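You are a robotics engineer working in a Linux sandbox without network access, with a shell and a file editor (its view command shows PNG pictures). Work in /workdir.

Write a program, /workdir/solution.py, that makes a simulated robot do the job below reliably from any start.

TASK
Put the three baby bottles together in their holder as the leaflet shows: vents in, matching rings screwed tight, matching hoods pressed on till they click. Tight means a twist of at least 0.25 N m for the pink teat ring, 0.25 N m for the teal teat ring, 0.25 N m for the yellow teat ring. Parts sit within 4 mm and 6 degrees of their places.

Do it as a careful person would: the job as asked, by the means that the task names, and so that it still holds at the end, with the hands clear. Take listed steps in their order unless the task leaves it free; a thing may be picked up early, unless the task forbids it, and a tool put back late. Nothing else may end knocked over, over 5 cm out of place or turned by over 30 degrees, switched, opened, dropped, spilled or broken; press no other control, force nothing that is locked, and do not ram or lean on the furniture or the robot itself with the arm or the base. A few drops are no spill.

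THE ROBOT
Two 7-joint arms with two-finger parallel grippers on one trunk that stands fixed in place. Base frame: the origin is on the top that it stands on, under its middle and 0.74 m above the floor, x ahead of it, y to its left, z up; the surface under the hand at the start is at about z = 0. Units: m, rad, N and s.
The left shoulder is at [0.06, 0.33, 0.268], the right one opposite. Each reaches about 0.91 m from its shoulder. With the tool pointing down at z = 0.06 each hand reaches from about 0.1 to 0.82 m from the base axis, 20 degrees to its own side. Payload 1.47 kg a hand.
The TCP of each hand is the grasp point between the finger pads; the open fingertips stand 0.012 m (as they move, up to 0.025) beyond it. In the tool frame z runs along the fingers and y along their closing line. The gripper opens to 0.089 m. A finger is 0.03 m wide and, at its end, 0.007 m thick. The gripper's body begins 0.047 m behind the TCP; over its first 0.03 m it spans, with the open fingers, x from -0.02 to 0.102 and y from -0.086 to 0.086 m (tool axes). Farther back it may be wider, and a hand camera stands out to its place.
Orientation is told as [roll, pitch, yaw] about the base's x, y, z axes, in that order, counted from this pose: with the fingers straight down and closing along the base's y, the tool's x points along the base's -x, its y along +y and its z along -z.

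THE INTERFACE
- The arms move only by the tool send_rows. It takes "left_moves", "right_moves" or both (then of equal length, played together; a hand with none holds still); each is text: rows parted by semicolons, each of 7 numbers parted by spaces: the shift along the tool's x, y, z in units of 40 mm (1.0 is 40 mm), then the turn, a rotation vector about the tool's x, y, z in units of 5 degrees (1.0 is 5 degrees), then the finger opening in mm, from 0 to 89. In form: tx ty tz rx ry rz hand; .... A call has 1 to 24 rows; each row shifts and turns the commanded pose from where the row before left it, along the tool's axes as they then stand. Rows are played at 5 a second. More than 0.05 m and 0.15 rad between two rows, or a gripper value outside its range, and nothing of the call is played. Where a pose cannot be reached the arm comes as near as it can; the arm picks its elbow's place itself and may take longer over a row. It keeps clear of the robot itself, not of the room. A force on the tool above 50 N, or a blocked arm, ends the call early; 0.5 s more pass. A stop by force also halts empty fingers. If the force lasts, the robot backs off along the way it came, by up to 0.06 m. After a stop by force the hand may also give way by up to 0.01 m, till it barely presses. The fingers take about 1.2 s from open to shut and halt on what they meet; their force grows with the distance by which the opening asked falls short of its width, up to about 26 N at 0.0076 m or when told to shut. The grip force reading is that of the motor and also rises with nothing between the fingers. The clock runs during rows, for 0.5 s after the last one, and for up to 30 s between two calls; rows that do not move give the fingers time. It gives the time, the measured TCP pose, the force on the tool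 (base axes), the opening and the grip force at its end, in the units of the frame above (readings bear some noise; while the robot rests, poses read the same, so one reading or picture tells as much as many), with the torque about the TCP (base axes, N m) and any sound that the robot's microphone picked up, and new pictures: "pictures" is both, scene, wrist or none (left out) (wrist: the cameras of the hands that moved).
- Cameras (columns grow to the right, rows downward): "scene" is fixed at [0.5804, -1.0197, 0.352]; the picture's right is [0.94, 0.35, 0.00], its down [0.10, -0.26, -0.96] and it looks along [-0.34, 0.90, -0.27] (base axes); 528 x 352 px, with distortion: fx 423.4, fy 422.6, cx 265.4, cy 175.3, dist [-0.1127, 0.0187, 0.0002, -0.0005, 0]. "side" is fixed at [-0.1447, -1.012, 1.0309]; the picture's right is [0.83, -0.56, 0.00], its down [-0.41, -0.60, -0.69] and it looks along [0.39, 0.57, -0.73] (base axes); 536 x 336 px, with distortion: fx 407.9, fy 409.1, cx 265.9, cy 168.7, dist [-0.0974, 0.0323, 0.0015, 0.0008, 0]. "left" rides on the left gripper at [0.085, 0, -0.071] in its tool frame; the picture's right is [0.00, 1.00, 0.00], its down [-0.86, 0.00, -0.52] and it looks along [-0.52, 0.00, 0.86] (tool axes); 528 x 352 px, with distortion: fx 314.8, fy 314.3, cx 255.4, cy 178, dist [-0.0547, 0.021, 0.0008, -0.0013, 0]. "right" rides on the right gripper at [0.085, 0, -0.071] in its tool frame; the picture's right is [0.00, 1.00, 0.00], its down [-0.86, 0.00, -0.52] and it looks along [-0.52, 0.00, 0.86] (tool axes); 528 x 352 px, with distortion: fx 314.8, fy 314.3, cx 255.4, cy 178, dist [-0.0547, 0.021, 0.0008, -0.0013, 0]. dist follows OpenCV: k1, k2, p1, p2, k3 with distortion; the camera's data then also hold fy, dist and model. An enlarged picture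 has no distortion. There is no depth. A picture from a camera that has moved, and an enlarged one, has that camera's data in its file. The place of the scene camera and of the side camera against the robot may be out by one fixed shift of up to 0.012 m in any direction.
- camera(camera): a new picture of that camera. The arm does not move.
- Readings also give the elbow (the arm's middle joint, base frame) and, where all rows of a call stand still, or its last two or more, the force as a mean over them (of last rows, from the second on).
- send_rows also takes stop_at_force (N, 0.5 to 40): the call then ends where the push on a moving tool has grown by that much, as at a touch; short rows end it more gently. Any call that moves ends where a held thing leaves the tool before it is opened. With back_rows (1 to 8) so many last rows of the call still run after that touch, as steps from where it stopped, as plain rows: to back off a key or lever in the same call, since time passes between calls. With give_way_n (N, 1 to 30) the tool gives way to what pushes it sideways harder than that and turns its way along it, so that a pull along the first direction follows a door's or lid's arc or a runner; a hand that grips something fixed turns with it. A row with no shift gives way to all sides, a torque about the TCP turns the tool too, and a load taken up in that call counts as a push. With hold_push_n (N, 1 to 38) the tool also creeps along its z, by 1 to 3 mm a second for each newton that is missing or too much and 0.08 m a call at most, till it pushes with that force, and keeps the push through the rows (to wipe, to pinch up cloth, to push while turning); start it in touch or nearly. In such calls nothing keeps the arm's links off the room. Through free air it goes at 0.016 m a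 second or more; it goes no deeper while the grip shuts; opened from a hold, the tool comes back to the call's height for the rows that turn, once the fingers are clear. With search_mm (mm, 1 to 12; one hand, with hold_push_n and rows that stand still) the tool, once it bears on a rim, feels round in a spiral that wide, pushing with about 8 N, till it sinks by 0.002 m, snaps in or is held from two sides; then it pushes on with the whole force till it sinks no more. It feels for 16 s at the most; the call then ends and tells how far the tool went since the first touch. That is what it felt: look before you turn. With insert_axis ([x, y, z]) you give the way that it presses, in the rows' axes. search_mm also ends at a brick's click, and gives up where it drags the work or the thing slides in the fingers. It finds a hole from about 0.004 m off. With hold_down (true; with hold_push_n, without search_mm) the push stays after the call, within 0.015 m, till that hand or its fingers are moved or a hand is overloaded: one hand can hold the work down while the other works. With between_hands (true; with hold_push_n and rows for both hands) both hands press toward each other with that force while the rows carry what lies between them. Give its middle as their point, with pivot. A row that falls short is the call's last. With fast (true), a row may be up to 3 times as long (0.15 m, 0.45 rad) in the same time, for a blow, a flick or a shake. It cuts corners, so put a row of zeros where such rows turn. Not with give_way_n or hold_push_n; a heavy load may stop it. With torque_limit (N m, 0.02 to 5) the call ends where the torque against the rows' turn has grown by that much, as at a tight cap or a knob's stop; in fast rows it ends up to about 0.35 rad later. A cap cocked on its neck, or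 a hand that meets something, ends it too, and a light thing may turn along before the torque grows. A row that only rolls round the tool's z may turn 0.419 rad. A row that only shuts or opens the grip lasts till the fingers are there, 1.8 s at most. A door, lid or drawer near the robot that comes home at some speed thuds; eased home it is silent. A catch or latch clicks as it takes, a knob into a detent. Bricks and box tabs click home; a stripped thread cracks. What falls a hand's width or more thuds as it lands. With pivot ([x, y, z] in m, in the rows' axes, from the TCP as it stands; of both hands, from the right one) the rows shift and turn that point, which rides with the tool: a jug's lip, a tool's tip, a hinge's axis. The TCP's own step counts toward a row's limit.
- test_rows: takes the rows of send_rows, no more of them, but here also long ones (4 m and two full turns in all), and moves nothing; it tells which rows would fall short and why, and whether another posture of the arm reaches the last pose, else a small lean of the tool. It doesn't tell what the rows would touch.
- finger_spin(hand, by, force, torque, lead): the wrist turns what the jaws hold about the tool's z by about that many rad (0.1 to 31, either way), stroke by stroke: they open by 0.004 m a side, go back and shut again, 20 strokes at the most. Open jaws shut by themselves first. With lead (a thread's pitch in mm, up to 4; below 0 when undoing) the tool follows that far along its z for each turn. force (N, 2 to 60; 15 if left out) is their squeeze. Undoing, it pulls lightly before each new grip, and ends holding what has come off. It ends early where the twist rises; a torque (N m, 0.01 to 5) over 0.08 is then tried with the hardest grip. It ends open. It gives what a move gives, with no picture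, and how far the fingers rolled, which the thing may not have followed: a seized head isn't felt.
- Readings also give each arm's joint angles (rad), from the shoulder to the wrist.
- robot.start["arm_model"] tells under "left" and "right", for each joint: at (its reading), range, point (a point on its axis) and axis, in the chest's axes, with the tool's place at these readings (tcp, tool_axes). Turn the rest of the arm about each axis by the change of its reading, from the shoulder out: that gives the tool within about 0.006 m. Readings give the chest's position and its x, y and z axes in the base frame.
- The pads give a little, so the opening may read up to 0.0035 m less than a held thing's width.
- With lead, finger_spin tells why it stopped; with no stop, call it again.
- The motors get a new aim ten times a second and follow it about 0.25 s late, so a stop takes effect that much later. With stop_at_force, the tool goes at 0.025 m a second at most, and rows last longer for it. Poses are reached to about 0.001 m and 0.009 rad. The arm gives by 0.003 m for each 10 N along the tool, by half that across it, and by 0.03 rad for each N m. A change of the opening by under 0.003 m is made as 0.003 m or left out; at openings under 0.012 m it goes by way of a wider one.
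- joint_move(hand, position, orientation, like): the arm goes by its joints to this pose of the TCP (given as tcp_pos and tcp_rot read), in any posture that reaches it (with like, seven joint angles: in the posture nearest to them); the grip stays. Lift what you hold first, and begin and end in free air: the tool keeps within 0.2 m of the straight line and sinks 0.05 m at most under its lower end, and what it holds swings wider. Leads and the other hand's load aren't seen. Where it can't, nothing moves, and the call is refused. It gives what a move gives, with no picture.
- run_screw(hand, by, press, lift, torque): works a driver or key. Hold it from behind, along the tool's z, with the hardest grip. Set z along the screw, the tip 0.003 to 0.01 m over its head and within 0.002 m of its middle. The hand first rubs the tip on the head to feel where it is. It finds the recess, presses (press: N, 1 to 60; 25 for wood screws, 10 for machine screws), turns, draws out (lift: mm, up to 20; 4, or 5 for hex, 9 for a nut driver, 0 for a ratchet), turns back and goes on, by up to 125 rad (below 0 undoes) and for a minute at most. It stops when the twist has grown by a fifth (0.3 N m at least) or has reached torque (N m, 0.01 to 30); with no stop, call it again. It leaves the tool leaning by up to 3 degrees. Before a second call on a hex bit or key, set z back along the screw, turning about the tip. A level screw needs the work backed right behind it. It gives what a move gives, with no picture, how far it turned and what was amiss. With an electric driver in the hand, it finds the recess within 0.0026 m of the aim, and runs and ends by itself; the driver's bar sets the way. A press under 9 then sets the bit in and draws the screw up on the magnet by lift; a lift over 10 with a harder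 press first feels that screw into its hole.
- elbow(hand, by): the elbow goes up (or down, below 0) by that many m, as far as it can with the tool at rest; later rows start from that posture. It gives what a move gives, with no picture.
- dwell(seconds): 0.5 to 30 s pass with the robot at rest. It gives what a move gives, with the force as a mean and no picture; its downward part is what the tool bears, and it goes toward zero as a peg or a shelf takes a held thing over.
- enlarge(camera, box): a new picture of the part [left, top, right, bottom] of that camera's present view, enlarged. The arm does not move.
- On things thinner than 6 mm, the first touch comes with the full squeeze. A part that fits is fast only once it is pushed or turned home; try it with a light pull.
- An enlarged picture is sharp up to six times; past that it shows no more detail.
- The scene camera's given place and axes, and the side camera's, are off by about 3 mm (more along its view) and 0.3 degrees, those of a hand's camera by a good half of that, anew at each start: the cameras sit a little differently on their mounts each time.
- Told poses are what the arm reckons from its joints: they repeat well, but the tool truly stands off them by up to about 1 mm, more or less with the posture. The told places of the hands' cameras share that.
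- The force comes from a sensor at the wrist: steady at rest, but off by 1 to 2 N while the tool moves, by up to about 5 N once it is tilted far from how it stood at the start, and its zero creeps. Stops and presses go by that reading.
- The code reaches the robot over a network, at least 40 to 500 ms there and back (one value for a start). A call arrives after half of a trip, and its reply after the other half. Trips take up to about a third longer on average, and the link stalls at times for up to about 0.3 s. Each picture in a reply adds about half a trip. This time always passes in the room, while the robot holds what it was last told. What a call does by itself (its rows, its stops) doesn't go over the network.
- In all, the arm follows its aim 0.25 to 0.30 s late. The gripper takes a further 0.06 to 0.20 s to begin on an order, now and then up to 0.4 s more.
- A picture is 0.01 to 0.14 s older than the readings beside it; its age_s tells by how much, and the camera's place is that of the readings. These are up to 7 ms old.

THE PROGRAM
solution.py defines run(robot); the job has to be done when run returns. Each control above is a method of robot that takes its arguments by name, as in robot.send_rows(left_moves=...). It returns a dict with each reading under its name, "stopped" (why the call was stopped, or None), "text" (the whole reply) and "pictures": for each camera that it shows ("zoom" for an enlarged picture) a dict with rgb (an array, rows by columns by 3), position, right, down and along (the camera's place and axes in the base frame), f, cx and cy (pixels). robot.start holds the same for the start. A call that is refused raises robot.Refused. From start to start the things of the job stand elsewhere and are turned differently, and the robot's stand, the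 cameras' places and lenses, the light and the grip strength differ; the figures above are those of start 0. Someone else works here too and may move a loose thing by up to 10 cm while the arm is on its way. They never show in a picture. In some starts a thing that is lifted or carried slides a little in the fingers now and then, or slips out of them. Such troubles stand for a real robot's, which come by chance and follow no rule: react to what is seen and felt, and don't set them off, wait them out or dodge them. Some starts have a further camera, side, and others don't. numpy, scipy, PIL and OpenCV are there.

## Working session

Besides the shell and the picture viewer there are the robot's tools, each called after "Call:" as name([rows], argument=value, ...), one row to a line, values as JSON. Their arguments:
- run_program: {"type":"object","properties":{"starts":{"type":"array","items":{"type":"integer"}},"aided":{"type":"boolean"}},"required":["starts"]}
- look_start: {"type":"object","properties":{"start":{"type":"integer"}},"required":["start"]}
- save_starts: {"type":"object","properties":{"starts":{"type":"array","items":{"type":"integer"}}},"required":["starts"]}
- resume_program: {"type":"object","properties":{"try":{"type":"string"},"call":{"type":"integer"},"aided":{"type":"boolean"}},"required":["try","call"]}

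Start 0 reads:
t: 0.0
left_tcp_pos: [0.4627, -0.0069, 0.2652]
left_tcp_rot: [0.0, 0.0, 0.0]
left_wrist_force: [0.0, 0.0, 0.0]
left_torque: [0.0, 0.0, 0.0]
left_opening: 0.089
left_grasp_force: 0.1
left_joint angles: [0.52, 0.168, 0.192, 1.733, -0.033, 1.246, -2.421]
left_elbow: [0.1411, 0.2721, 0.548]
right_tcp_pos: [0.3487, -0.4068, 0.3523]
right_tcp_rot: [0.0, -0.002, 0.0]
right_wrist_force: [0.0, 0.0, 0.0]
right_torque: [0.0, 0.0, 0.0]
right_opening: 0.089
right_grasp_force: 0.0
right_joint angles: [-0.937, -0.7, 0.445, 2.215, 0.283, 1.576, 2.555]
right_elbow: [-0.012, -0.1941, 0.5227]
chest position: [-0.0, 0.0001, 0.268]
chest axes: [[1.0, 0.0, 0.0], [0.0, 1.0, 0.0], [0.0, 0.0, 1.0]]
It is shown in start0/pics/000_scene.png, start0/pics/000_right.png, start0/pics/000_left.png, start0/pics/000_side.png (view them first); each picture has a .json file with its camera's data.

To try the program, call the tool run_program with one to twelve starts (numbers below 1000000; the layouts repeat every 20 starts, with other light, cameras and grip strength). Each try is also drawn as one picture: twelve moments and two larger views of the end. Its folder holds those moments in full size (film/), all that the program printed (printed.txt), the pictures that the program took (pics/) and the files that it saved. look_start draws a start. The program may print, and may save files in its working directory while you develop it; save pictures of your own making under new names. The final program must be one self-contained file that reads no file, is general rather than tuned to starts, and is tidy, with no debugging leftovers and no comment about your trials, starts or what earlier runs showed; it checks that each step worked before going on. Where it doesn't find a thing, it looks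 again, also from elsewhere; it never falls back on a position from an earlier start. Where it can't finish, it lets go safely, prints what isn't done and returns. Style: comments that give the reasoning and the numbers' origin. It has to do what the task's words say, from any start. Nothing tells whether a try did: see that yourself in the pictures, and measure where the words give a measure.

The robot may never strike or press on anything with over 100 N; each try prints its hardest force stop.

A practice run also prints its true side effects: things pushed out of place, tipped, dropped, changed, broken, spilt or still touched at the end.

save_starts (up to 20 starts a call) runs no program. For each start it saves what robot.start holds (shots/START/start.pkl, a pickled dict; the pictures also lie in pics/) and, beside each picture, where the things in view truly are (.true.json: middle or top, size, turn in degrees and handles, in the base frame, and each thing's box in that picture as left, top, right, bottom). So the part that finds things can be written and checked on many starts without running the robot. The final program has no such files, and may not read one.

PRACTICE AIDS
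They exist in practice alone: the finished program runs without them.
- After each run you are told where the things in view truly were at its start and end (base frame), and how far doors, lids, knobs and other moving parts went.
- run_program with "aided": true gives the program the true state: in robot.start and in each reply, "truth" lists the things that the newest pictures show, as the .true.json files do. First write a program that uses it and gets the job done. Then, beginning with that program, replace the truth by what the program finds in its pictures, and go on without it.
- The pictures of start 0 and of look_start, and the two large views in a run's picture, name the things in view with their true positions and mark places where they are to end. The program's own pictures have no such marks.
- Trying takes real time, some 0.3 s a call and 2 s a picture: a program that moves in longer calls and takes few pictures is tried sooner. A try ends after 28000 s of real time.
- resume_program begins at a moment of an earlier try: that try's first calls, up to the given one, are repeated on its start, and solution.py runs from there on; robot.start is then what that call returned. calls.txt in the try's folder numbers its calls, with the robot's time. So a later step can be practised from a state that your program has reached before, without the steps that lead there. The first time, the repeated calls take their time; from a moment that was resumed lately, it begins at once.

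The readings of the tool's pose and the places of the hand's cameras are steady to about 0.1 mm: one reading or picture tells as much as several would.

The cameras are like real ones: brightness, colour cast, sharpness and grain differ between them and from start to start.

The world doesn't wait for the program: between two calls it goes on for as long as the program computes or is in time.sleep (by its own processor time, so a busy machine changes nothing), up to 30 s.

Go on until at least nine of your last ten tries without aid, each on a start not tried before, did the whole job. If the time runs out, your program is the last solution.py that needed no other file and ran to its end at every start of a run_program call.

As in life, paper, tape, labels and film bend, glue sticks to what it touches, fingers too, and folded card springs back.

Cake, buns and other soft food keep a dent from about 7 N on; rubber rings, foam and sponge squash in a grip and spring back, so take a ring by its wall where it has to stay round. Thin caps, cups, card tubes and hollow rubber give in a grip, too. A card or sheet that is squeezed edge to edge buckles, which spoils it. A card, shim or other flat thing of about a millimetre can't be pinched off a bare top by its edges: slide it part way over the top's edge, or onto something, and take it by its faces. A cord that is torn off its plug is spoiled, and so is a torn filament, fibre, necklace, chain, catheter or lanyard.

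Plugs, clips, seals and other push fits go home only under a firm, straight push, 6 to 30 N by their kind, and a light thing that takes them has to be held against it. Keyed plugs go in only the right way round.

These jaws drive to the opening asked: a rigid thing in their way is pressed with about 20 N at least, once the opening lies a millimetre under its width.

```bash
cd /workdir; ls -laR . | head -50; cat start0/pics/*.json; nproc; free -g; python3 -c "import cv2, scipy, numpy; print(cv2.__version__, scipy.__version__, numpy.__version__)"
```

```text
.:
total 16
drwxr-xr-x  4 agent agent 4096 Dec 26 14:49 .
drwxr-xr-x 22 root  root  4096 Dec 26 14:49 ..
drwxr-xr-x  2 agent agent 4096 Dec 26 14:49 pics
drwxr-xr-x  3 agent agent 4096 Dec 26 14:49 start0

./pics:
total 8
drwxr-xr-x 2 agent agent 4096 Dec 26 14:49 .
drwxr-xr-x 4 agent agent 4096 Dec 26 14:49 ..

./start0:
total 12
drwxr-xr-x 3 agent agent 4096 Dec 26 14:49 .
drwxr-xr-x 4 agent agent 4096 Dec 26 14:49 ..
drwxr-xr-x 2 agent agent 4096 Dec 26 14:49 pics

./start0/pics:
total 1152
drwxr-xr-x 2 agent agent   4096 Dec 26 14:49 .
drwxr-xr-x 3 agent agent   4096 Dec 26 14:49 ..
-rw-r--r-- 1 agent agent    273 Jan  1  1970 000_left.json
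-rw-r--r-- 1 agent agent 291606 Jan  1  1970 000_left.png
-rw-r--r-- 1 agent agent    271 Jan  1  1970 000_right.json
-rw-r--r-- 1 agent agent 272911 Jan  1  1970 000_right.png
-rw-r--r-- 1 agent agent    275 Jan  1  1970 000_scene.json
-rw-r--r-- 1 agent agent 275416 Jan  1  1970 000_scene.png
-rw-r--r-- 1 agent agent    271 Jan  1  1970 000_side.json
-rw-r--r-- 1 agent agent 305336 Jan  1  1970 000_side.png
{"position": [0.3782, -0.0077, 0.3362], "right": [-0.0016, 1.0, 0.0007], "down": [0.8558, 0.001, 0.5173], "along": [0.5173, 0.0014, -0.8558], "f": 314.8, "cx": 255.4, "cy": 178.0, "fy": 314.3, "dist": [-0.0547, 0.021, 0.0008, -0.0013, 0], "model": "radial", "age_s": 0.042}{"position": [0.2629, -0.4062, 0.4225], "right": [-0.0013, 1.0, 0.0003], "down": [0.855, 0.0011, 0.5185], "along": [0.5185, 0.001, -0.855], "f": 314.8, "cx": 255.4, "cy": 178.0, "fy": 314.3, "dist": [-0.0547, 0.021, 0.0008, -0.0013, 0], "model": "radial", "age_s": 0.031}{"position": [0.5804, -1.0197, 0.352], "right": [0.9373, 0.3484, 0.0], "down": [0.0955, -0.2569, -0.9617], "along": [-0.3351, 0.9014, -0.2741], "f": 423.4, "cx": 265.4, "cy": 175.3, "fy": 422.6, "dist": [-0.1127, 0.0187, 0.0002, -0.0005, 0], "model": "radial", "age_s": 0.09}{"position": [-0.1447, -1.012, 1.0309], "right": [0.8257, -0.5642, 0.0], "down": [-0.41, -0.6, -0.687], "along": [0.3876, 0.5672, -0.7267], "f": 407.9, "cx": 265.9, "cy": 168.7, "fy": 409.1, "dist": [-0.0974, 0.0323, 0.0015, 0.0008, 0], "model": "radial", "age_s": 0.054}2
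               total        used        free      shared  buff/cache   available
Mem:               3           0           3           0           0           3
Swap:              0           0           0
4.12.0 1.16.1 2.3.5
```

View /workdir/start0/pics/000_scene.png

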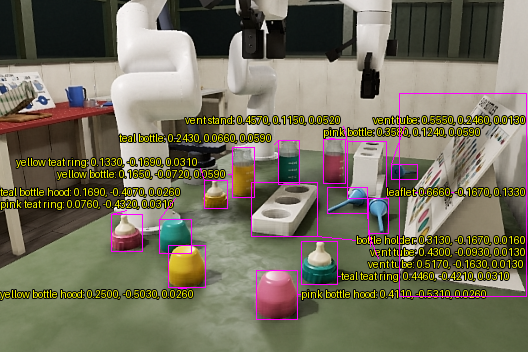

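View /workdir/start0/pics/000_right.png

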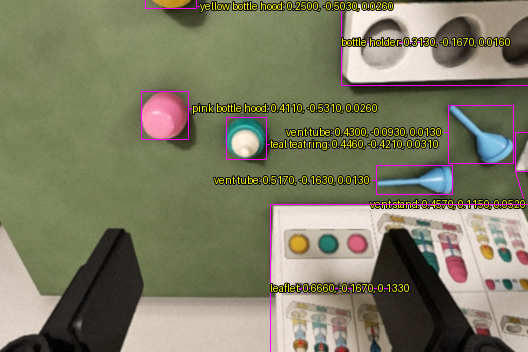

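View /workdir/start0/pics/000_left.png

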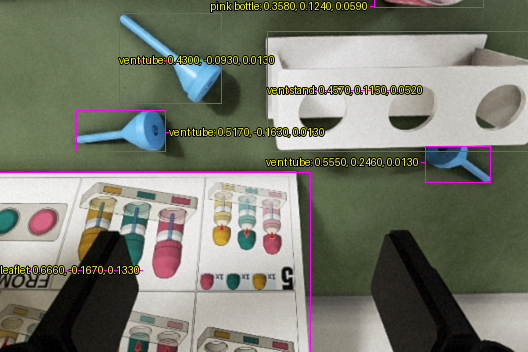

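View /workdir/start0/pics/000_side.png

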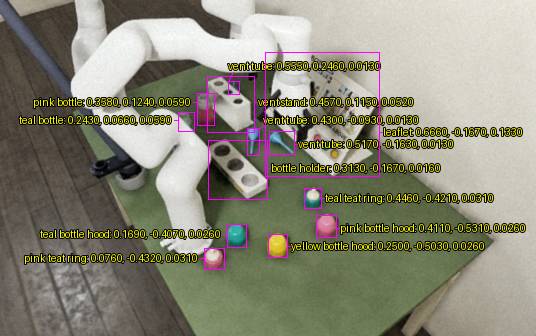

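Call:
save_starts(starts=[0,1,2,3,4,5,6,7,8,9,10,11,12,13,14,15,16,17,18,19])

```text
shots/0: start.pkl, pics/000_scene.true.json, pics/000_right.true.json, pics/000_left.true.json, pics/000_side.true.json
shots/1: start.pkl, pics/000_scene.true.json, pics/000_right.true.json, pics/000_left.true.json, pics/000_side.true.json
shots/2: start.pkl, pics/000_scene.true.json, pics/000_right.true.json, pics/000_left.true.json, pics/000_side.true.json
shots/3: start.pkl, pics/000_scene.true.json, pics/000_right.true.json, pics/000_left.true.json, pics/000_side.true.json
shots/4: start.pkl, pics/000_scene.true.json, pics/000_right.true.json, pics/000_left.true.json, pics/000_side.true.json
shots/5: start.pkl, pics/000_scene.true.json, pics/000_right.true.json, pics/000_left.true.json, pics/000_side.true.json
shots/6: start.pkl, pics/000_scene.true.json, pics/000_right.true.json, pics/000_left.true.json, pics/000_side.true.json
shots/7: start.pkl, pics/000_scene.true.json, pics/000_right.true.json, pics/000_left.true.json, pics/000_side.true.json
shots/8: start.pkl, pics/000_scene.true.json, pics/000_right.true.json, pics/000_left.true.json, pics/000_side.true.json
shots/9: start.pkl, pics/000_scene.true.json, pics/000_right.true.json, pics/000_left.true.json, pics/000_side.true.json
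shots/10: start.pkl, pics/000_scene.true.json, pics/000_right.true.json, pics/000_left.true.json, pics/000_side.true.json
shots/11: start.pkl, pics/000_scene.true.json, pics/000_right.true.json, pics/000_left.true.json, pics/000_side.true.json
shots/12: start.pkl, pics/000_scene.true.json, pics/000_right.true.json, pics/000_left.true.json, pics/000_side.true.json
shots/13: start.pkl, pics/000_scene.true.json, pics/000_right.true.json, pics/000_left.true.json, pics/000_side.true.json
shots/14: start.pkl, pics/000_scene.true.json, pics/000_right.true.json, pics/000_left.true.json, pics/000_side.true.json
shots/15: start.pkl, pics/000_scene.true.json, pics/000_right.true.json, pics/000_left.true.json, pics/000_side.true.json
shots/16: start.pkl, pics/000_scene.true.json, pics/000_right.true.json, pics/000_left.true.json, pics/000_side.true.json
shots/17: start.pkl, pics/000_scene.true.json, pics/000_right.true.json, pics/000_left.true.json, pics/000_side.true.json
shots/18: start.pkl, pics/000_scene.true.json, pics/000_right.true.json, pics/000_left.true.json, pics/000_side.true.json
shots/19: start.pkl, pics/000_scene.true.json, pics/000_right.true.json, pics/000_left.true.json, pics/000_side.true.json
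```

```bash
cd /workdir; ls -R shots/0; cat shots/0/pics/000_scene.true.json; echo; python3 -c "
import pickle
s=pickle.load(open('shots/0/start.pkl','rb'))
for k,v in s.items():
    if k=='pictures':
        for c,p in v.items(): print(c,{a:(b if a!='rgb' else b.shape) for a,b in p.items()})
    else: print(k,':',v)
"
```

```text
shots/0:
pics
start.pkl

shots/0/pics:
000_left.json
000_left.png
000_left.true.json
000_right.json
000_right.png
000_right.true.json
000_scene.json
000_scene.png
000_scene.true.json
000_side.json
000_side.png
000_side.true.json
{"time_s": 0.0, "things": [{"name": "bottle holder", "centre": [0.313, -0.167, 0.016], "size": [0.256, 0.084, 0.032], "yaw": -88.0, "tilt": 0, "foot_top_z": [0.0, 0.032], "box": [251, 182, 317, 236]}, {"name": "pink bottle", "centre": [0.358, 0.124, 0.059], "size": [0.056, 0.056, 0.118], "yaw": 72.0, "tilt": 0, "foot_top_z": [0.0, 0.118], "box": [323, 139, 345, 183]}, {"name": "vent tube", "centre": [0.555, 0.246, 0.013], "size": [0.042, 0.042, 0.103], "yaw": -32.0, "tilt": 79, "foot_top_z": [-0.017, 0.043], "box": [391, 164, 417, 179]}, {"name": "teal bottle", "centre": [0.243, 0.066, 0.059], "size": [0.056, 0.056, 0.118], "yaw": 41.0, "tilt": 0, "foot_top_z": [0.0, 0.118], "box": [278, 140, 299, 184]}, {"name": "vent tube", "centre": [0.43, -0.093, 0.013], "size": [0.042, 0.042, 0.103], "yaw": 143.0, "tilt": 79, "foot_top_z": [-0.017, 0.043], "box": [327, 187, 367, 213]}, {"name": "yellow bottle", "centre": [0.165, -0.072, 0.059], "size": [0.056, 0.056, 0.118], "yaw": 65.0, "tilt": 0, "foot_top_z": [0.0, 0.118], "box": [232, 147, 254, 197]}, {"name": "vent tube", "centre": [0.517, -0.163, 0.013], "size": [0.042, 0.042, 0.103], "yaw": -169.0, "tilt": 79, "foot_top_z": [-0.017, 0.043], "box": [368, 198, 388, 233]}, {"name":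 "pink teat ring", "centre": [0.076, -0.432, 0.031], "size": [0.057, 0.057, 0.061], "yaw": -81.0, "tilt": 0, "foot_top_z": [0.0, 0.061], "box": [111, 214, 142, 251]}, {"name": "pink bottle hood", "centre": [0.411, -0.531, 0.026], "size": [0.058, 0.058, 0.051], "yaw": 150.0, "tilt": 0, "foot_top_z": [0.0, 0.051], "box": [256, 270, 297, 319]}, {"name": "teal teat ring", "centre": [0.446, -0.421, 0.031], "size": [0.057, 0.057, 0.061], "yaw": 90.0, "tilt": 0, "foot_top_z": [0.0, 0.061], "box": [301, 241, 337, 284]}, {"name": "teal bottle hood", "centre": [0.169, -0.407, 0.026], "size": [0.058, 0.058, 0.051], "yaw": -88.0, "tilt": 0, "foot_top_z": [0.0, 0.051], "box": [159, 219, 191, 253]}, {"name": "yellow teat ring", "centre": [0.133, -0.169, 0.031], "size": [0.057, 0.057, 0.061], "yaw": -109.0, "tilt": 0, "foot_top_z": [0.0, 0.061], "box": [204, 180, 227, 208]}, {"name": "yellow bottle hood", "centre": [0.25, -0.503, 0.026], "size": [0.058, 0.058, 0.051], "yaw": 56.0, "tilt": 0, "foot_top_z": [0.0, 0.051], "box": [168, 245, 205, 287]}, {"name": "vent stand", "centre": [0.457, 0.115, 0.052], "size": [0.22, 0.084, 0.103], "yaw": -88.0, "tilt": 0, "foot_top_z": [0.0, 0.103], "box": [347, 141, 386, 198]}, {"name": "leaflet", "centre": [0.666, -0.167, 0.133], "size": [0.42, 0.193, 0.265], "yaw": -90.0, "tilt": 0, "foot_top_z": [0.0, 0.265], "box": [399, 93, 526, 296]}]}
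stopped : None
text : t: 0.0
left_tcp_pos: [0.4627, -0.0069, 0.2652]
left_tcp_rot: [0.0, 0.0, 0.0]
left_wrist_force: [0.0, 0.0, 0.0]
left_torque: [0.0, 0.0, 0.0]
left_opening: 0.089
left_grasp_force: 0.1
left_joint angles: [0.52, 0.168, 0.192, 1.733, -0.033, 1.246, -2.421]
left_elbow: [0.1411, 0.2721, 0.548]
right_tcp_pos: [0.3487, -0.4068, 0.3523]
right_tcp_rot: [0.0, -0.002, 0.0]
right_wrist_force: [0.0, 0.0, 0.0]
right_torque: [0.0, 0.0, 0.0]
right_opening: 0.089
right_grasp_force: 0.0
right_joint angles: [-0.937, -0.7, 0.445, 2.215, 0.283, 1.576, 2.555]
right_elbow: [-0.012, -0.1941, 0.5227]
chest position: [-0.0, 0.0001, 0.268]
chest axes: [[1.0, 0.0, 0.0], [0.0, 1.0, 0.0], [0.0, 0.0, 1.0]]
t : 0.0
left_tcp_pos : [0.4627, -0.0069, 0.2652]
left_tcp_rot : [0.0, 0.0, 0.0]
left_wrist_force : [0.0, 0.0, 0.0]
left_torque : [0.0, 0.0, 0.0]
left_opening : 0.089
left_grasp_force : 0.1
left_joint angles : [0.52, 0.168, 0.192, 1.733, -0.033, 1.246, -2.421]
left_elbow : [0.1411, 0.2721, 0.548]
right_tcp_pos : [0.3487, -0.4068, 0.3523]
right_tcp_rot : [0.0, -0.002, 0.0]
right_wrist_force : [0.0, 0.0, 0.0]
right_torque : [0.0, 0.0, 0.0]
right_opening : 0.089
right_grasp_force : 0.0
right_joint angles : [-0.937, -0.7, 0.445, 2.215, 0.283, 1.576, 2.555]
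right_elbow : [-0.012, -0.1941, 0.5227]
chest position : [-0.0, 0.0001, 0.268]
chest axes : [[1.0, 0.0, 0.0], [0.0, 1.0, 0.0], [0.0, 0.0, 1.0]]
scene {'position': array([ 0.5804, -1.0197,  0.352 ]), 'right': array([0.9373, 0.3484, 0.    ]), 'down': array([ 0.0955, -0.2569, -0.9617]), 'along': array([-0.3351,  0.9014, -0.2741]), 'f': 423.4, 'cx': 265.4, 'cy': 175.3, 'fy': 422.6, 'dist': array([-0.1127,  0.0187,  0.0002, -0.0005,  0.    ]), 'model': 'radial', 'age_s': 0.09, 'rgb': (352, 528, 3)}
right {'position': array([ 0.2629, -0.4062,  0.4225]), 'right': array([-1.3e-03,  1.0e+00,  3.0e-04]), 'down': array([0.855 , 0.0011, 0.5185]), 'along': array([ 0.5185,  0.001 , -0.855 ]), 'f': 314.8, 'cx': 255.4, 'cy': 178.0, 'fy': 314.3, 'dist': array([-0.0547,  0.021 ,  0.0008, -0.0013,  0.    ]), 'model': 'radial', 'age_s': 0.031, 'rgb': (352, 528, 3)}
left {'position': array([ 0.3782, -0.0077,  0.3362]), 'right': array([-1.6e-03,  1.0e+00,  7.0e-04]), 'down': array([0.8558, 0.001 , 0.5173]), 'along': array([ 0.5173,  0.0014, -0.8558]), 'f': 314.8, 'cx': 255.4, 'cy': 178.0, 'fy': 314.3, 'dist': array([-0.0547,  0.021 ,  0.0008, -0.0013,  0.    ]), 'model': 'radial', 'age_s': 0.042, 'rgb': (352, 528, 3)}
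side {'position': array([-0.1447, -1.012 ,  1.0309]), 'right': array([ 0.8257, -0.5642,  0.    ]), 'down': array([-0.41 , -0.6  , -0.687]), 'along': array([ 0.3876,  0.5672, -0.7267]), 'f': 407.9, 'cx': 265.9, 'cy': 168.7, 'fy': 409.1, 'dist': array([-0.0974,  0.0323,  0.0015,  0.0008,  0.    ]), 'model': 'radial', 'age_s': 0.054, 'rgb': (336, 536, 3)}
arm_model : {'left': {'at': [0.52098, 0.16755, 0.19164, 1.73259, -0.03368, 1.24564, -2.4206], 'range': [[-3.05433, 3.05433], [-2.02458, 2.05949], [-3.05433, 3.05433], [-0.05236, 3.15905], [-3.05433, 3.05433], [-1.65806, 3.10669], [-3.05433, 3.05433]], 'point': [[0.06, 0.33, 0.0], [0.06, 0.33, 0.0], [0.1024, 0.3057, 0.2889], [0.1415, 0.2717, 0.2803], [0.4056, 0.0432, 0.244], [0.4056, 0.0432, 0.244], [0.4627, -0.0069, 0.1469]], 'axis': [[0.0, 0.0, -1.0], [0.4977, 0.8674, 0.0], [-0.1446, 0.083, -0.986], [0.6514, 0.758, -0.0318], [-0.7118, 0.6251, 0.3203], [0.6599, 0.7514, 0.0001], [0.0006, -0.0007, 1.0]], 'slides': [False, False, False, False, False, False, False], 'tcp': [0.4626, -0.0068, -0.0029], 'tool_axes': [[-1.0, -0.0003, 0.0006], [-0.0003, 1.0, 0.0007], [-0.0006, 0.0007, -1.0]]}, 'right': {'at': [-0.93689, -0.70005, 0.44488, 2.215, 0.28205, 1.57586, 2.55586], 'range': [[-3.05433, 3.05433], [-2.02458, 2.05949], [-3.05433, 3.05433], [-0.05236, 3.15905], [-3.05433, 3.05433], [-1.65806, 3.10669], [-3.05433, 3.05433]], 'point': [[0.06, -0.33, 0.0], [0.06, -0.33, 0.0], [-0.0518, -0.1779, 0.2241], [-0.0121, -0.1937, 0.2547], [0.2848, -0.3649, 0.3311], [0.2848, -0.3649, 0.3311], [0.3483, -0.4069, 0.2341]], 'axis': [[0.0, 0.0, 1.0], [0.8058, 0.5922, 0.0], [-0.3815, 0.5191, 0.7649], [0.5324, 0.7998, -0.2772], [0.8333, -0.5527, 0.0057], [0.5527, 0.8334, 0.0011], [0.0011, 0.0005, -1.0]], 'slides': [False, False, False, False, False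, False, False], 'tcp': [0.3485, -0.4068, 0.0843], 'tool_axes': [[-1.0, 0.0, -0.0011], [0.0, 1.0, 0.0005], [0.0011, 0.0005, -1.0]]}}
```

```bash
cd /workdir; mkdir -p tools out; cat > tools/summ.py <<'E'
import json,glob,pickle,sys
import numpy as np
for s in range(20):
    th={}
    d=pickle.load(open(f'shots/{s}/start.pkl','rb'))
    print('==',s,list(d['pictures']),d['left_tcp_pos'],d['right_tcp_pos'],d['chest position'], d['pictures']['scene']['position'], d['pictures']['scene']['rgb'].shape,d['pictures']['left']['rgb'].shape, d['pictures']['left']['f'])
    for f in glob.glob(f'shots/{s}/pics/*.true.json'):
        for t in json.load(open(f))['things']:
            th[(t['name'],tuple(t['centre']))]=t
    for k in sorted(th):
        t=th[k]; print('   ',t['name'],t['centre'],t['size'],t['yaw'],t['tilt'])
E
python3 tools/summ.py | head -170
```

```text
== 0 ['scene', 'right', 'left', 'side'] [0.4627, -0.0069, 0.2652] [0.3487, -0.4068, 0.3523] [-0.0, 0.0001, 0.268] [ 0.5804 -1.0197  0.352 ] (352, 528, 3) (352, 528, 3) 314.8
    bottle holder [0.313, -0.167, 0.016] [0.256, 0.084, 0.032] -88.0 0
    leaflet [0.666, -0.167, 0.133] [0.42, 0.193, 0.265] -90.0 0
    pink bottle [0.358, 0.124, 0.059] [0.056, 0.056, 0.118] 72.0 0
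    pink bottle hood [0.411, -0.531, 0.026] [0.058, 0.058, 0.051] 150.0 0
    pink teat ring [0.076, -0.432, 0.031] [0.057, 0.057, 0.061] -81.0 0
    teal bottle [0.243, 0.066, 0.059] [0.056, 0.056, 0.118] 41.0 0
    teal bottle hood [0.169, -0.407, 0.026] [0.058, 0.058, 0.051] -88.0 0
    teal teat ring [0.446, -0.421, 0.031] [0.057, 0.057, 0.061] 90.0 0
    vent stand [0.457, 0.115, 0.052] [0.22, 0.084, 0.103] -88.0 0
    vent tube [0.43, -0.093, 0.013] [0.042, 0.042, 0.103] 143.0 79
    vent tube [0.517, -0.163, 0.013] [0.042, 0.042, 0.103] -169.0 79
    vent tube [0.555, 0.246, 0.013] [0.042, 0.042, 0.103] -32.0 79
    yellow bottle [0.165, -0.072, 0.059] [0.056, 0.056, 0.118] 65.0 0
    yellow bottle hood [0.25, -0.503, 0.026] [0.058, 0.058, 0.051] 56.0 0
    yellow teat ring [0.133, -0.169, 0.031] [0.057, 0.057, 0.061] -109.0 0
== 1 ['scene', 'right', 'left', 'side'] [0.4079, 0.2186, 0.2869] [0.3609, -0.1524, 0.3299] [0.0002, 0.0001, 0.2681] [ 0.0851 -1.2567  0.4583] (352, 528, 3) (352, 528, 3) 314.8
    bottle holder [0.306, -0.09, 0.016] [0.256, 0.084, 0.032] -97.0 0
    leaflet [0.675, -0.039, 0.133] [0.42, 0.193, 0.265] -86.0 0
    pink bottle [0.167, 0.142, 0.059] [0.056, 0.056, 0.118] -110.0 0
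    pink bottle hood [0.137, -0.221, 0.026] [0.058, 0.058, 0.051] -135.0 0
    pink teat ring [0.354, -0.439, 0.031] [0.057, 0.057, 0.061] -109.0 0
    teal bottle [0.285, 0.113, 0.059] [0.056, 0.056, 0.118] -139.0 0
    teal bottle hood [0.452, -0.341, 0.026] [0.058, 0.058, 0.051] -85.0 0
    teal teat ring [0.174, -0.036, 0.031] [0.057, 0.057, 0.061] -93.0 0
    vent stand [0.405, 0.396, 0.052] [0.22, 0.084, 0.103] -85.0 0
    vent tube [0.175, 0.468, 0.013] [0.042, 0.042, 0.103] 41.0 79
    vent tube [0.33, 0.562, 0.013] [0.042, 0.042, 0.103] -1.0 79
    vent tube [0.482, 0.442, 0.013] [0.042, 0.042, 0.103] 47.0 80
    yellow bottle [0.476, 0.141, 0.059] [0.056, 0.056, 0.118] 176.0 0
    yellow bottle hood [0.433, -0.227, 0.026] [0.058, 0.058, 0.051] 15.0 0
    yellow teat ring [0.501, -0.01, 0.031] [0.057, 0.057, 0.061] 145.0 0
== 2 ['scene', 'right', 'left', 'side'] [0.3885, 0.0473, 0.3338] [0.4246, -0.2645, 0.3371] [0.0002, -0.0, 0.2681] [ 0.0954 -1.0187  0.3615] (352, 528, 3) (352, 528, 3) 314.8
    bottle holder [0.381, -0.191, 0.016] [0.256, 0.084, 0.032] -22.0 0
    leaflet [0.67, -0.127, 0.133] [0.42, 0.193, 0.265] -91.0 0
    pink bottle [0.437, -0.048, 0.059] [0.056, 0.056, 0.118] -129.0 0
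    pink bottle hood [0.108, -0.535, 0.026] [0.058, 0.058, 0.051] -137.0 0
    pink teat ring [0.221, -0.501, 0.031] [0.057, 0.057, 0.061] 19.0 0
    teal bottle [0.397, 0.378, 0.059] [0.056, 0.056, 0.118] -96.0 0
    teal bottle hood [0.469, -0.467, 0.026] [0.058, 0.058, 0.051] 38.0 0
    teal teat ring [0.272, -0.392, 0.031] [0.057, 0.057, 0.061] 72.0 0
    vent stand [0.464, 0.138, 0.052] [0.22, 0.084, 0.103] -101.0 0
    vent tube [0.205, 0.236, 0.013] [0.042, 0.042, 0.103] -105.0 79
    vent tube [0.288, 0.156, 0.013] [0.042, 0.042, 0.103] 116.0 79
    vent tube [0.44, 0.273, 0.013] [0.042, 0.042, 0.103] -81.0 79
    yellow bottle [0.296, -0.003, 0.059] [0.056, 0.056, 0.118] -80.0 0
    yellow bottle hood [0.071, -0.224, 0.026] [0.058, 0.058, 0.051] -90.0 0
    yellow teat ring [0.377, -0.436, 0.031] [0.057, 0.057, 0.061] -12.0 0
== 3 ['scene', 'right', 'left', 'side'] [0.4629, 0.0094, 0.2504] [0.4049, -0.4274, 0.3359] [-0.0001, -0.0002, 0.268] [0.1499 0.7918 0.5649] (352, 528, 3) (352, 528, 3) 314.8
    bottle holder [0.315, -0.122, 0.016] [0.256, 0.084, 0.032] 91.0 0
    leaflet [0.68, -0.159, 0.133] [0.42, 0.193, 0.265] -92.0 0
    pink bottle [0.456, -0.107, 0.059] [0.056, 0.056, 0.118] -134.0 0
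    pink bottle hood [0.449, -0.252, 0.026] [0.058, 0.058, 0.051] 90.0 0
    pink teat ring [0.15, -0.156, 0.031] [0.057, 0.057, 0.061] 58.0 0
    teal bottle [0.363, 0.359, 0.059] [0.056, 0.056, 0.118] 26.0 0
    teal bottle hood [0.498, -0.36, 0.026] [0.058, 0.058, 0.051] 177.0 0
    teal teat ring [0.358, -0.361, 0.031] [0.057, 0.057, 0.061] -109.0 0
    vent stand [0.415, 0.15, 0.052] [0.22, 0.084, 0.103] -90.0 0
    vent tube [0.254, 0.156, 0.013] [0.042, 0.042, 0.103] 89.0 79
    vent tube [0.29, 0.228, 0.013] [0.042, 0.042, 0.103] -146.0 79
    vent tube [0.436, -0.002, 0.013] [0.042, 0.042, 0.103] -106.0 79
    yellow bottle [0.203, -0.047, 0.059] [0.056, 0.056, 0.118] 41.0 0
    yellow bottle hood [0.129, -0.523, 0.026] [0.058, 0.058, 0.051] -97.0 0
    yellow teat ring [0.195, -0.314, 0.031] [0.057, 0.057, 0.061] -13.0 0
== 4 ['scene', 'right', 'left', 'side'] [0.3846, 0.076, 0.3486] [0.4326, -0.3655, 0.3083] [-0.0001, 0.0, 0.2682] [-0.0712 -1.2392  0.5937] (352, 528, 3) (352, 528, 3) 314.8
    bottle holder [0.241, -0.053, 0.016] [0.256, 0.084, 0.032] 166.0 0
    leaflet [0.688, -0.113, 0.133] [0.42, 0.193, 0.265] -90.0 0
    pink bottle [0.128, 0.127, 0.059] [0.056, 0.056, 0.118] 69.0 0
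    pink bottle hood [0.356, -0.378, 0.026] [0.058, 0.058, 0.051] 3.0 0
    pink teat ring [0.361, -0.501, 0.031] [0.057, 0.057, 0.061] -38.0 0
    teal bottle [0.313, 0.174, 0.059] [0.056, 0.056, 0.118] -22.0 0
    teal bottle hood [0.393, -0.267, 0.026] [0.058, 0.058, 0.051] 37.0 0
    teal teat ring [0.489, -0.179, 0.031] [0.057, 0.057, 0.061] 131.0 0
    vent stand [0.457, 0.165, 0.052] [0.22, 0.084, 0.103] -91.0 0
    vent tube [0.339, 0.357, 0.013] [0.042, 0.042, 0.103] 27.0 79
    vent tube [0.433, -0.084, 0.013] [0.042, 0.042, 0.103] 127.0 79
    vent tube [0.47, 0.169, 0.015] [0.042, 0.042, 0.103] 85.0 83
    yellow bottle [0.271, 0.088, 0.059] [0.056, 0.056, 0.118] -82.0 0
    yellow bottle hood [0.27, -0.262, 0.026] [0.058, 0.058, 0.051] -44.0 0
    yellow teat ring [0.189, -0.513, 0.031] [0.057, 0.057, 0.061] 14.0 0
== 5 ['scene', 'right', 'left', 'side'] [0.534, 0.0939, 0.2634] [0.3958, -0.2395, 0.2778] [0.0001, -0.0001, 0.268] [0.6577 0.7468 0.4138] (352, 528, 3) (352, 528, 3) 314.8
    bottle holder [0.243, -0.146, 0.016] [0.256, 0.084, 0.032] -89.0 0
    leaflet [0.625, -0.078, 0.133] [0.42, 0.193, 0.265] -85.0 0
    pink bottle [0.126, -0.07, 0.059] [0.056, 0.056, 0.118] -7.0 0
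    pink bottle hood [0.261, -0.458, 0.026] [0.058, 0.058, 0.051] -81.0 0
    pink teat ring [0.088, -0.431, 0.031] [0.057, 0.057, 0.061] -138.0 0
    teal bottle [0.329, 0.35, 0.059] [0.056, 0.056, 0.118] 161.0 0
    teal bottle hood [0.354, -0.571, 0.026] [0.058, 0.058, 0.051] 59.0 0
    teal teat ring [0.438, -0.315, 0.031] [0.057, 0.057, 0.061] -55.0 0
    vent stand [0.376, 0.108, 0.052] [0.22, 0.084, 0.103] -93.0 0
    vent tube [0.214, 0.166, 0.013] [0.042, 0.042, 0.103] -11.0 79
    vent tube [0.394, -0.057, 0.013] [0.042, 0.042, 0.103] -34.0 79
    vent tube [0.475, -0.025, 0.013] [0.042, 0.042, 0.103] -5.0 80
    yellow bottle [0.031, 0.109, 0.059] [0.056, 0.056, 0.118] -173.0 0
    yellow bottle hood [0.127, -0.208, 0.026] [0.058, 0.058, 0.051] -135.0 0
    yellow teat ring [0.427, -0.42, 0.031] [0.057, 0.057, 0.061] -108.0 0
== 6 ['scene', 'right', 'left', 'side'] [0.3848, -0.0713, 0.3353] [0.3999, -0.4216, 0.2863] [0.0001, 0.0, 0.2681] [ 0.2905 -1.0325  0.5028] (352, 528, 3) (352, 528, 3) 314.8
    bottle holder [0.326, -0.152, 0.016] [0.256, 0.084, 0.032] -95.0 0
    leaflet [0.664, -0.032, 0.133] [0.42, 0.193, 0.265] -88.0 0
    pink bottle [0.159, 0.178, 0.059] [0.056, 0.056, 0.118] -33.0 0
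    pink bottle hood [0.471, -0.252, 0.026] [0.058, 0.058, 0.051] -6.0 0
    pink teat ring [0.344, -0.438, 0.031] [0.057, 0.057, 0.061] -117.0 0
    teal bottle [0.338, 0.306, 0.059] [0.056, 0.056, 0.118] 22.0 0
    teal bottle hood [0.509, -0.441, 0.026] [0.058, 0.058, 0.051] 52.0 0
    teal teat ring [0.196, -0.395, 0.031] [0.057, 0.057, 0.061] 138.0 0
    vent stand [0.444, 0.115, 0.052] [0.22, 0.084, 0.103] -107.0 0
    vent tube [0.184, 0.011, 0.013] [0.042, 0.042, 0.103] 44.0 79
    vent tube [0.23, -0.089, 0.013] [0.042, 0.042, 0.103] -39.0 79
    vent tube [0.49, 0.257, 0.013] [0.042, 0.042, 0.103] 112.0 80
    yellow bottle [0.456, -0.123, 0.059] [0.056, 0.056, 0.118] -6.0 0
    yellow bottle hood [0.381, -0.576, 0.026] [0.058, 0.058, 0.051] -1.0 0
    yellow teat ring [0.097, -0.504, 0.031] [0.057, 0.057, 0.061] -137.0 0
== 7 ['scene', 'right', 'left', 'side'] [0.3642, 0.2854, 0.3113] [0.4524, -0.0983, 0.2611] [-0.0001, 0.0002, 0.2679] [-0.095   0.0177  0.7765] (352, 528, 3) (352, 528, 3) 314.8
    bottle holder [0.289, 0.147, 0.016] [0.256, 0.084, 0.032] -174.0 0
    leaflet [0.662, 0.017, 0.133] [0.42, 0.193, 0.265] -84.0 0
    pink bottle [0.263, 0.307, 0.059] [0.056, 0.056, 0.118] 74.0 0
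    pink bottle hood [0.464, 0.005, 0.026] [0.058, 0.058, 0.051] -92.0 0
    pink teat ring [0.419, -0.137, 0.031] [0.057, 0.057, 0.061] -174.0 0
    teal bottle [0.162, 0.455, 0.059] [0.056, 0.056, 0.118] 74.0 0
    teal bottle hood [0.334, -0.362, 0.026] [0.058, 0.058, 0.051] 31.0 0
    teal teat ring [0.101, -0.123, 0.031] [0.057, 0.057, 0.061] -138.0 0
    vent stand [0.415, 0.35, 0.052] [0.22, 0.084, 0.103] -90.0 0
    vent tube [0.271, 0.563, 0.013] [0.042, 0.042, 0.103] -7.0 79
    vent tube [0.333, -0.064, 0.013] [0.042, 0.042, 0.103] -145.0 79
    vent tube [0.493, 0.376, 0.013] [0.042, 0.042, 0.103] 158.0 79
    yellow bottle [0.374, 0.544, 0.059] [0.056, 0.056, 0.118] 88.0 0
    yellow bottle hood [0.163, -0.25, 0.026] [0.058, 0.058, 0.051] 71.0 0
    yellow teat ring [0.165, 0.004, 0.031] [0.057, 0.057, 0.061] -58.0 0
== 8 ['scene', 'right', 'left', 'side'] [0.3899, 0.0363, 0.2818] [0.4208, -0.4835, 0.3129] [-0.0002, 0.0001, 0.2681] [ 0.2216 -1.047   0.3521] (352, 528, 3) (352, 528, 3) 314.8
    bottle holder [0.311, -0.128, 0.016] [0.256, 0.084, 0.032] -90.0 0
    leaflet [0.634, -0.051, 0.133] [0.42, 0.193, 0.265] -95.0 0
    pink bottle [0.268, 0.09, 0.059] [0.056, 0.056, 0.118] 7.0 0
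    pink bottle hood [0.397, -0.366, 0.026] [0.058, 0.058, 0.051] -76.0 0
    pink teat ring [0.317, -0.535, 0.031] [0.057, 0.057, 0.061] -3.0 0
    teal bottle [0.359, 0.334, 0.059] [0.056, 0.056, 0.118] -134.0 0
    teal bottle hood [0.542, -0.409, 0.026] [0.058, 0.058, 0.051] -122.0 0
    teal teat ring [0.163, -0.521, 0.031] [0.057, 0.057, 0.061] 31.0 0
    vent stand [0.415, 0.15, 0.052] [0.22, 0.084, 0.103] -90.0 0
    vent tube [0.195, 0.076, 0.013] [0.042, 0.042, 0.103] -93.0 80
    vent tube [0.209, 0.189, 0.013] [0.042, 0.042, 0.103] 83.0 79
    vent tube [0.403, -0.051, 0.013] [0.042, 0.042, 0.103] 43.0 79
    yellow bottle [0.189, -0.069, 0.059] [0.056, 0.056, 0.118] -140.0 0
    yellow bottle hood [0.164, -0.223, 0.026] [0.058, 0.058, 0.051] 10.0 0
    yellow teat ring [0.286, -0.317, 0.031] [0.057, 0.057, 0.061] 6.0 0
== 9 ['scene', 'right', 'left', 'side'] [0.3659, 0.1403, 0.316] [0.427, -0.1798, 0.3029] [0.0, -0.0, 0.268] [ 0.1875 -0.9591  0.5557] (352, 528, 3) (352, 528, 3) 314.8
    bottle holder [0.333, -0.123, 0.016] [0.256, 0.084, 0.032] -86.0 0
    leaflet [0.692, -0.137, 0.133] [0.42, 0.193, 0.265] -89.0 0
    pink bottle [0.301, 0.117, 0.059] [0.056, 0.056, 0.118] 90.0 0
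    pink bottle hood [0.195, -0.514, 0.026] [0.058, 0.058, 0.051] 102.0 0
    pink teat ring [0.168, -0.412, 0.031] [0.057, 0.057, 0.061] 92.0 0
    teal bottle [0.178, 0.277, 0.059] [0.056, 0.056, 0.118] -131.0 0
    teal bottle hood [0.401, -0.485, 0.026] [0.058, 0.058, 0.051] 118.0 0
    teal teat ring [0.219, -0.264, 0.031] [0.057, 0.057, 0.061] 9.0 0
    vent stand [0.437, 0.146, 0.052] [0.22, 0.084, 0.103] -87.0 0
    vent tube [0.199, -0.066, 0.013] [0.042, 0.042, 0.103] 49.0 79
    vent tube [0.37, 0.318, 0.013] [0.042, 0.042, 0.103] -114.0 79
    vent tube [0.398, 0.237, 0.015] [0.042, 0.042, 0.103] 93.0 83
    yellow bottle [0.23, 0.03, 0.059] [0.056, 0.056, 0.118] -165.0 0
    yellow bottle hood [0.451, -0.089, 0.026] [0.058, 0.058, 0.051] 171.0 0
    yellow teat ring [0.429, -0.381, 0.031] [0.057, 0.057, 0.061] -29.0 0
== 10 ['scene', 'right', 'left', 'side'] [0.4625, 0.0118, 0.2772] [0.4424, -0.4636, 0.2633] [-0.0002, -0.0003, 0.2682] [ 0.1333 -0.9897  0.5465] (352, 528, 3) (352, 528, 3) 314.8
    bottle holder [0.307, -0.135, 0.016] [0.256, 0.084, 0.032] -92.0 0
    leaflet [0.672, -0.111, 0.133] [0.42, 0.193, 0.265] -86.0 0
    pink bottle [0.161, 0.149, 0.059] [0.056, 0.056, 0.118] 28.0 0
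    pink bottle hood [0.368, -0.367, 0.026] [0.058, 0.058, 0.051] 136.0 0
    pink teat ring [0.142, -0.437, 0.031] [0.057, 0.057, 0.061] 159.0 0
    teal bottle [0.283, 0.306, 0.059] [0.056, 0.056, 0.118] 6.0 0
    teal bottle hood [0.253, -0.481, 0.026] [0.058, 0.058, 0.051] -127.0 0
    teal teat ring [0.567, -0.503, 0.031] [0.057, 0.057, 0.061] 75.0 0
    vent stand [0.416, 0.142, 0.052] [0.22, 0.084, 0.103] -92.0 0
```

```bash
cd /workdir; cat > tools/mont.py <<'E'
import pickle,sys,cv2,numpy as np
cam=sys.argv[1]; ss=[int(a) for a in sys.argv[3:]]
ims=[]
for s in ss:
    d=pickle.load(open(f'shots/{s}/start.pkl','rb'))
    if cam in d['pictures']:
        im=cv2.resize(d['pictures'][cam]['rgb'],(528,352))[:,:,::-1].copy()
    else: im=np.zeros((352,528,3),np.uint8)
    cv2.putText(im,str(s),(5,20),0,0.7,(0,255,255),2); ims.append(im)
while len(ims)%3: ims.append(np.zeros_like(ims[0]))
cv2.imwrite(sys.argv[2],np.vstack([np.hstack(ims[i:i+3]) for i in range(0,len(ims),3)]))
E
python3 tools/mont.py scene out/m1.png 1 2 3 4 5 6 7 8 9; python3 tools/mont.py scene out/m2.png 10 11 12 13 14 15 16 17 18
```

```text
(no output)
```

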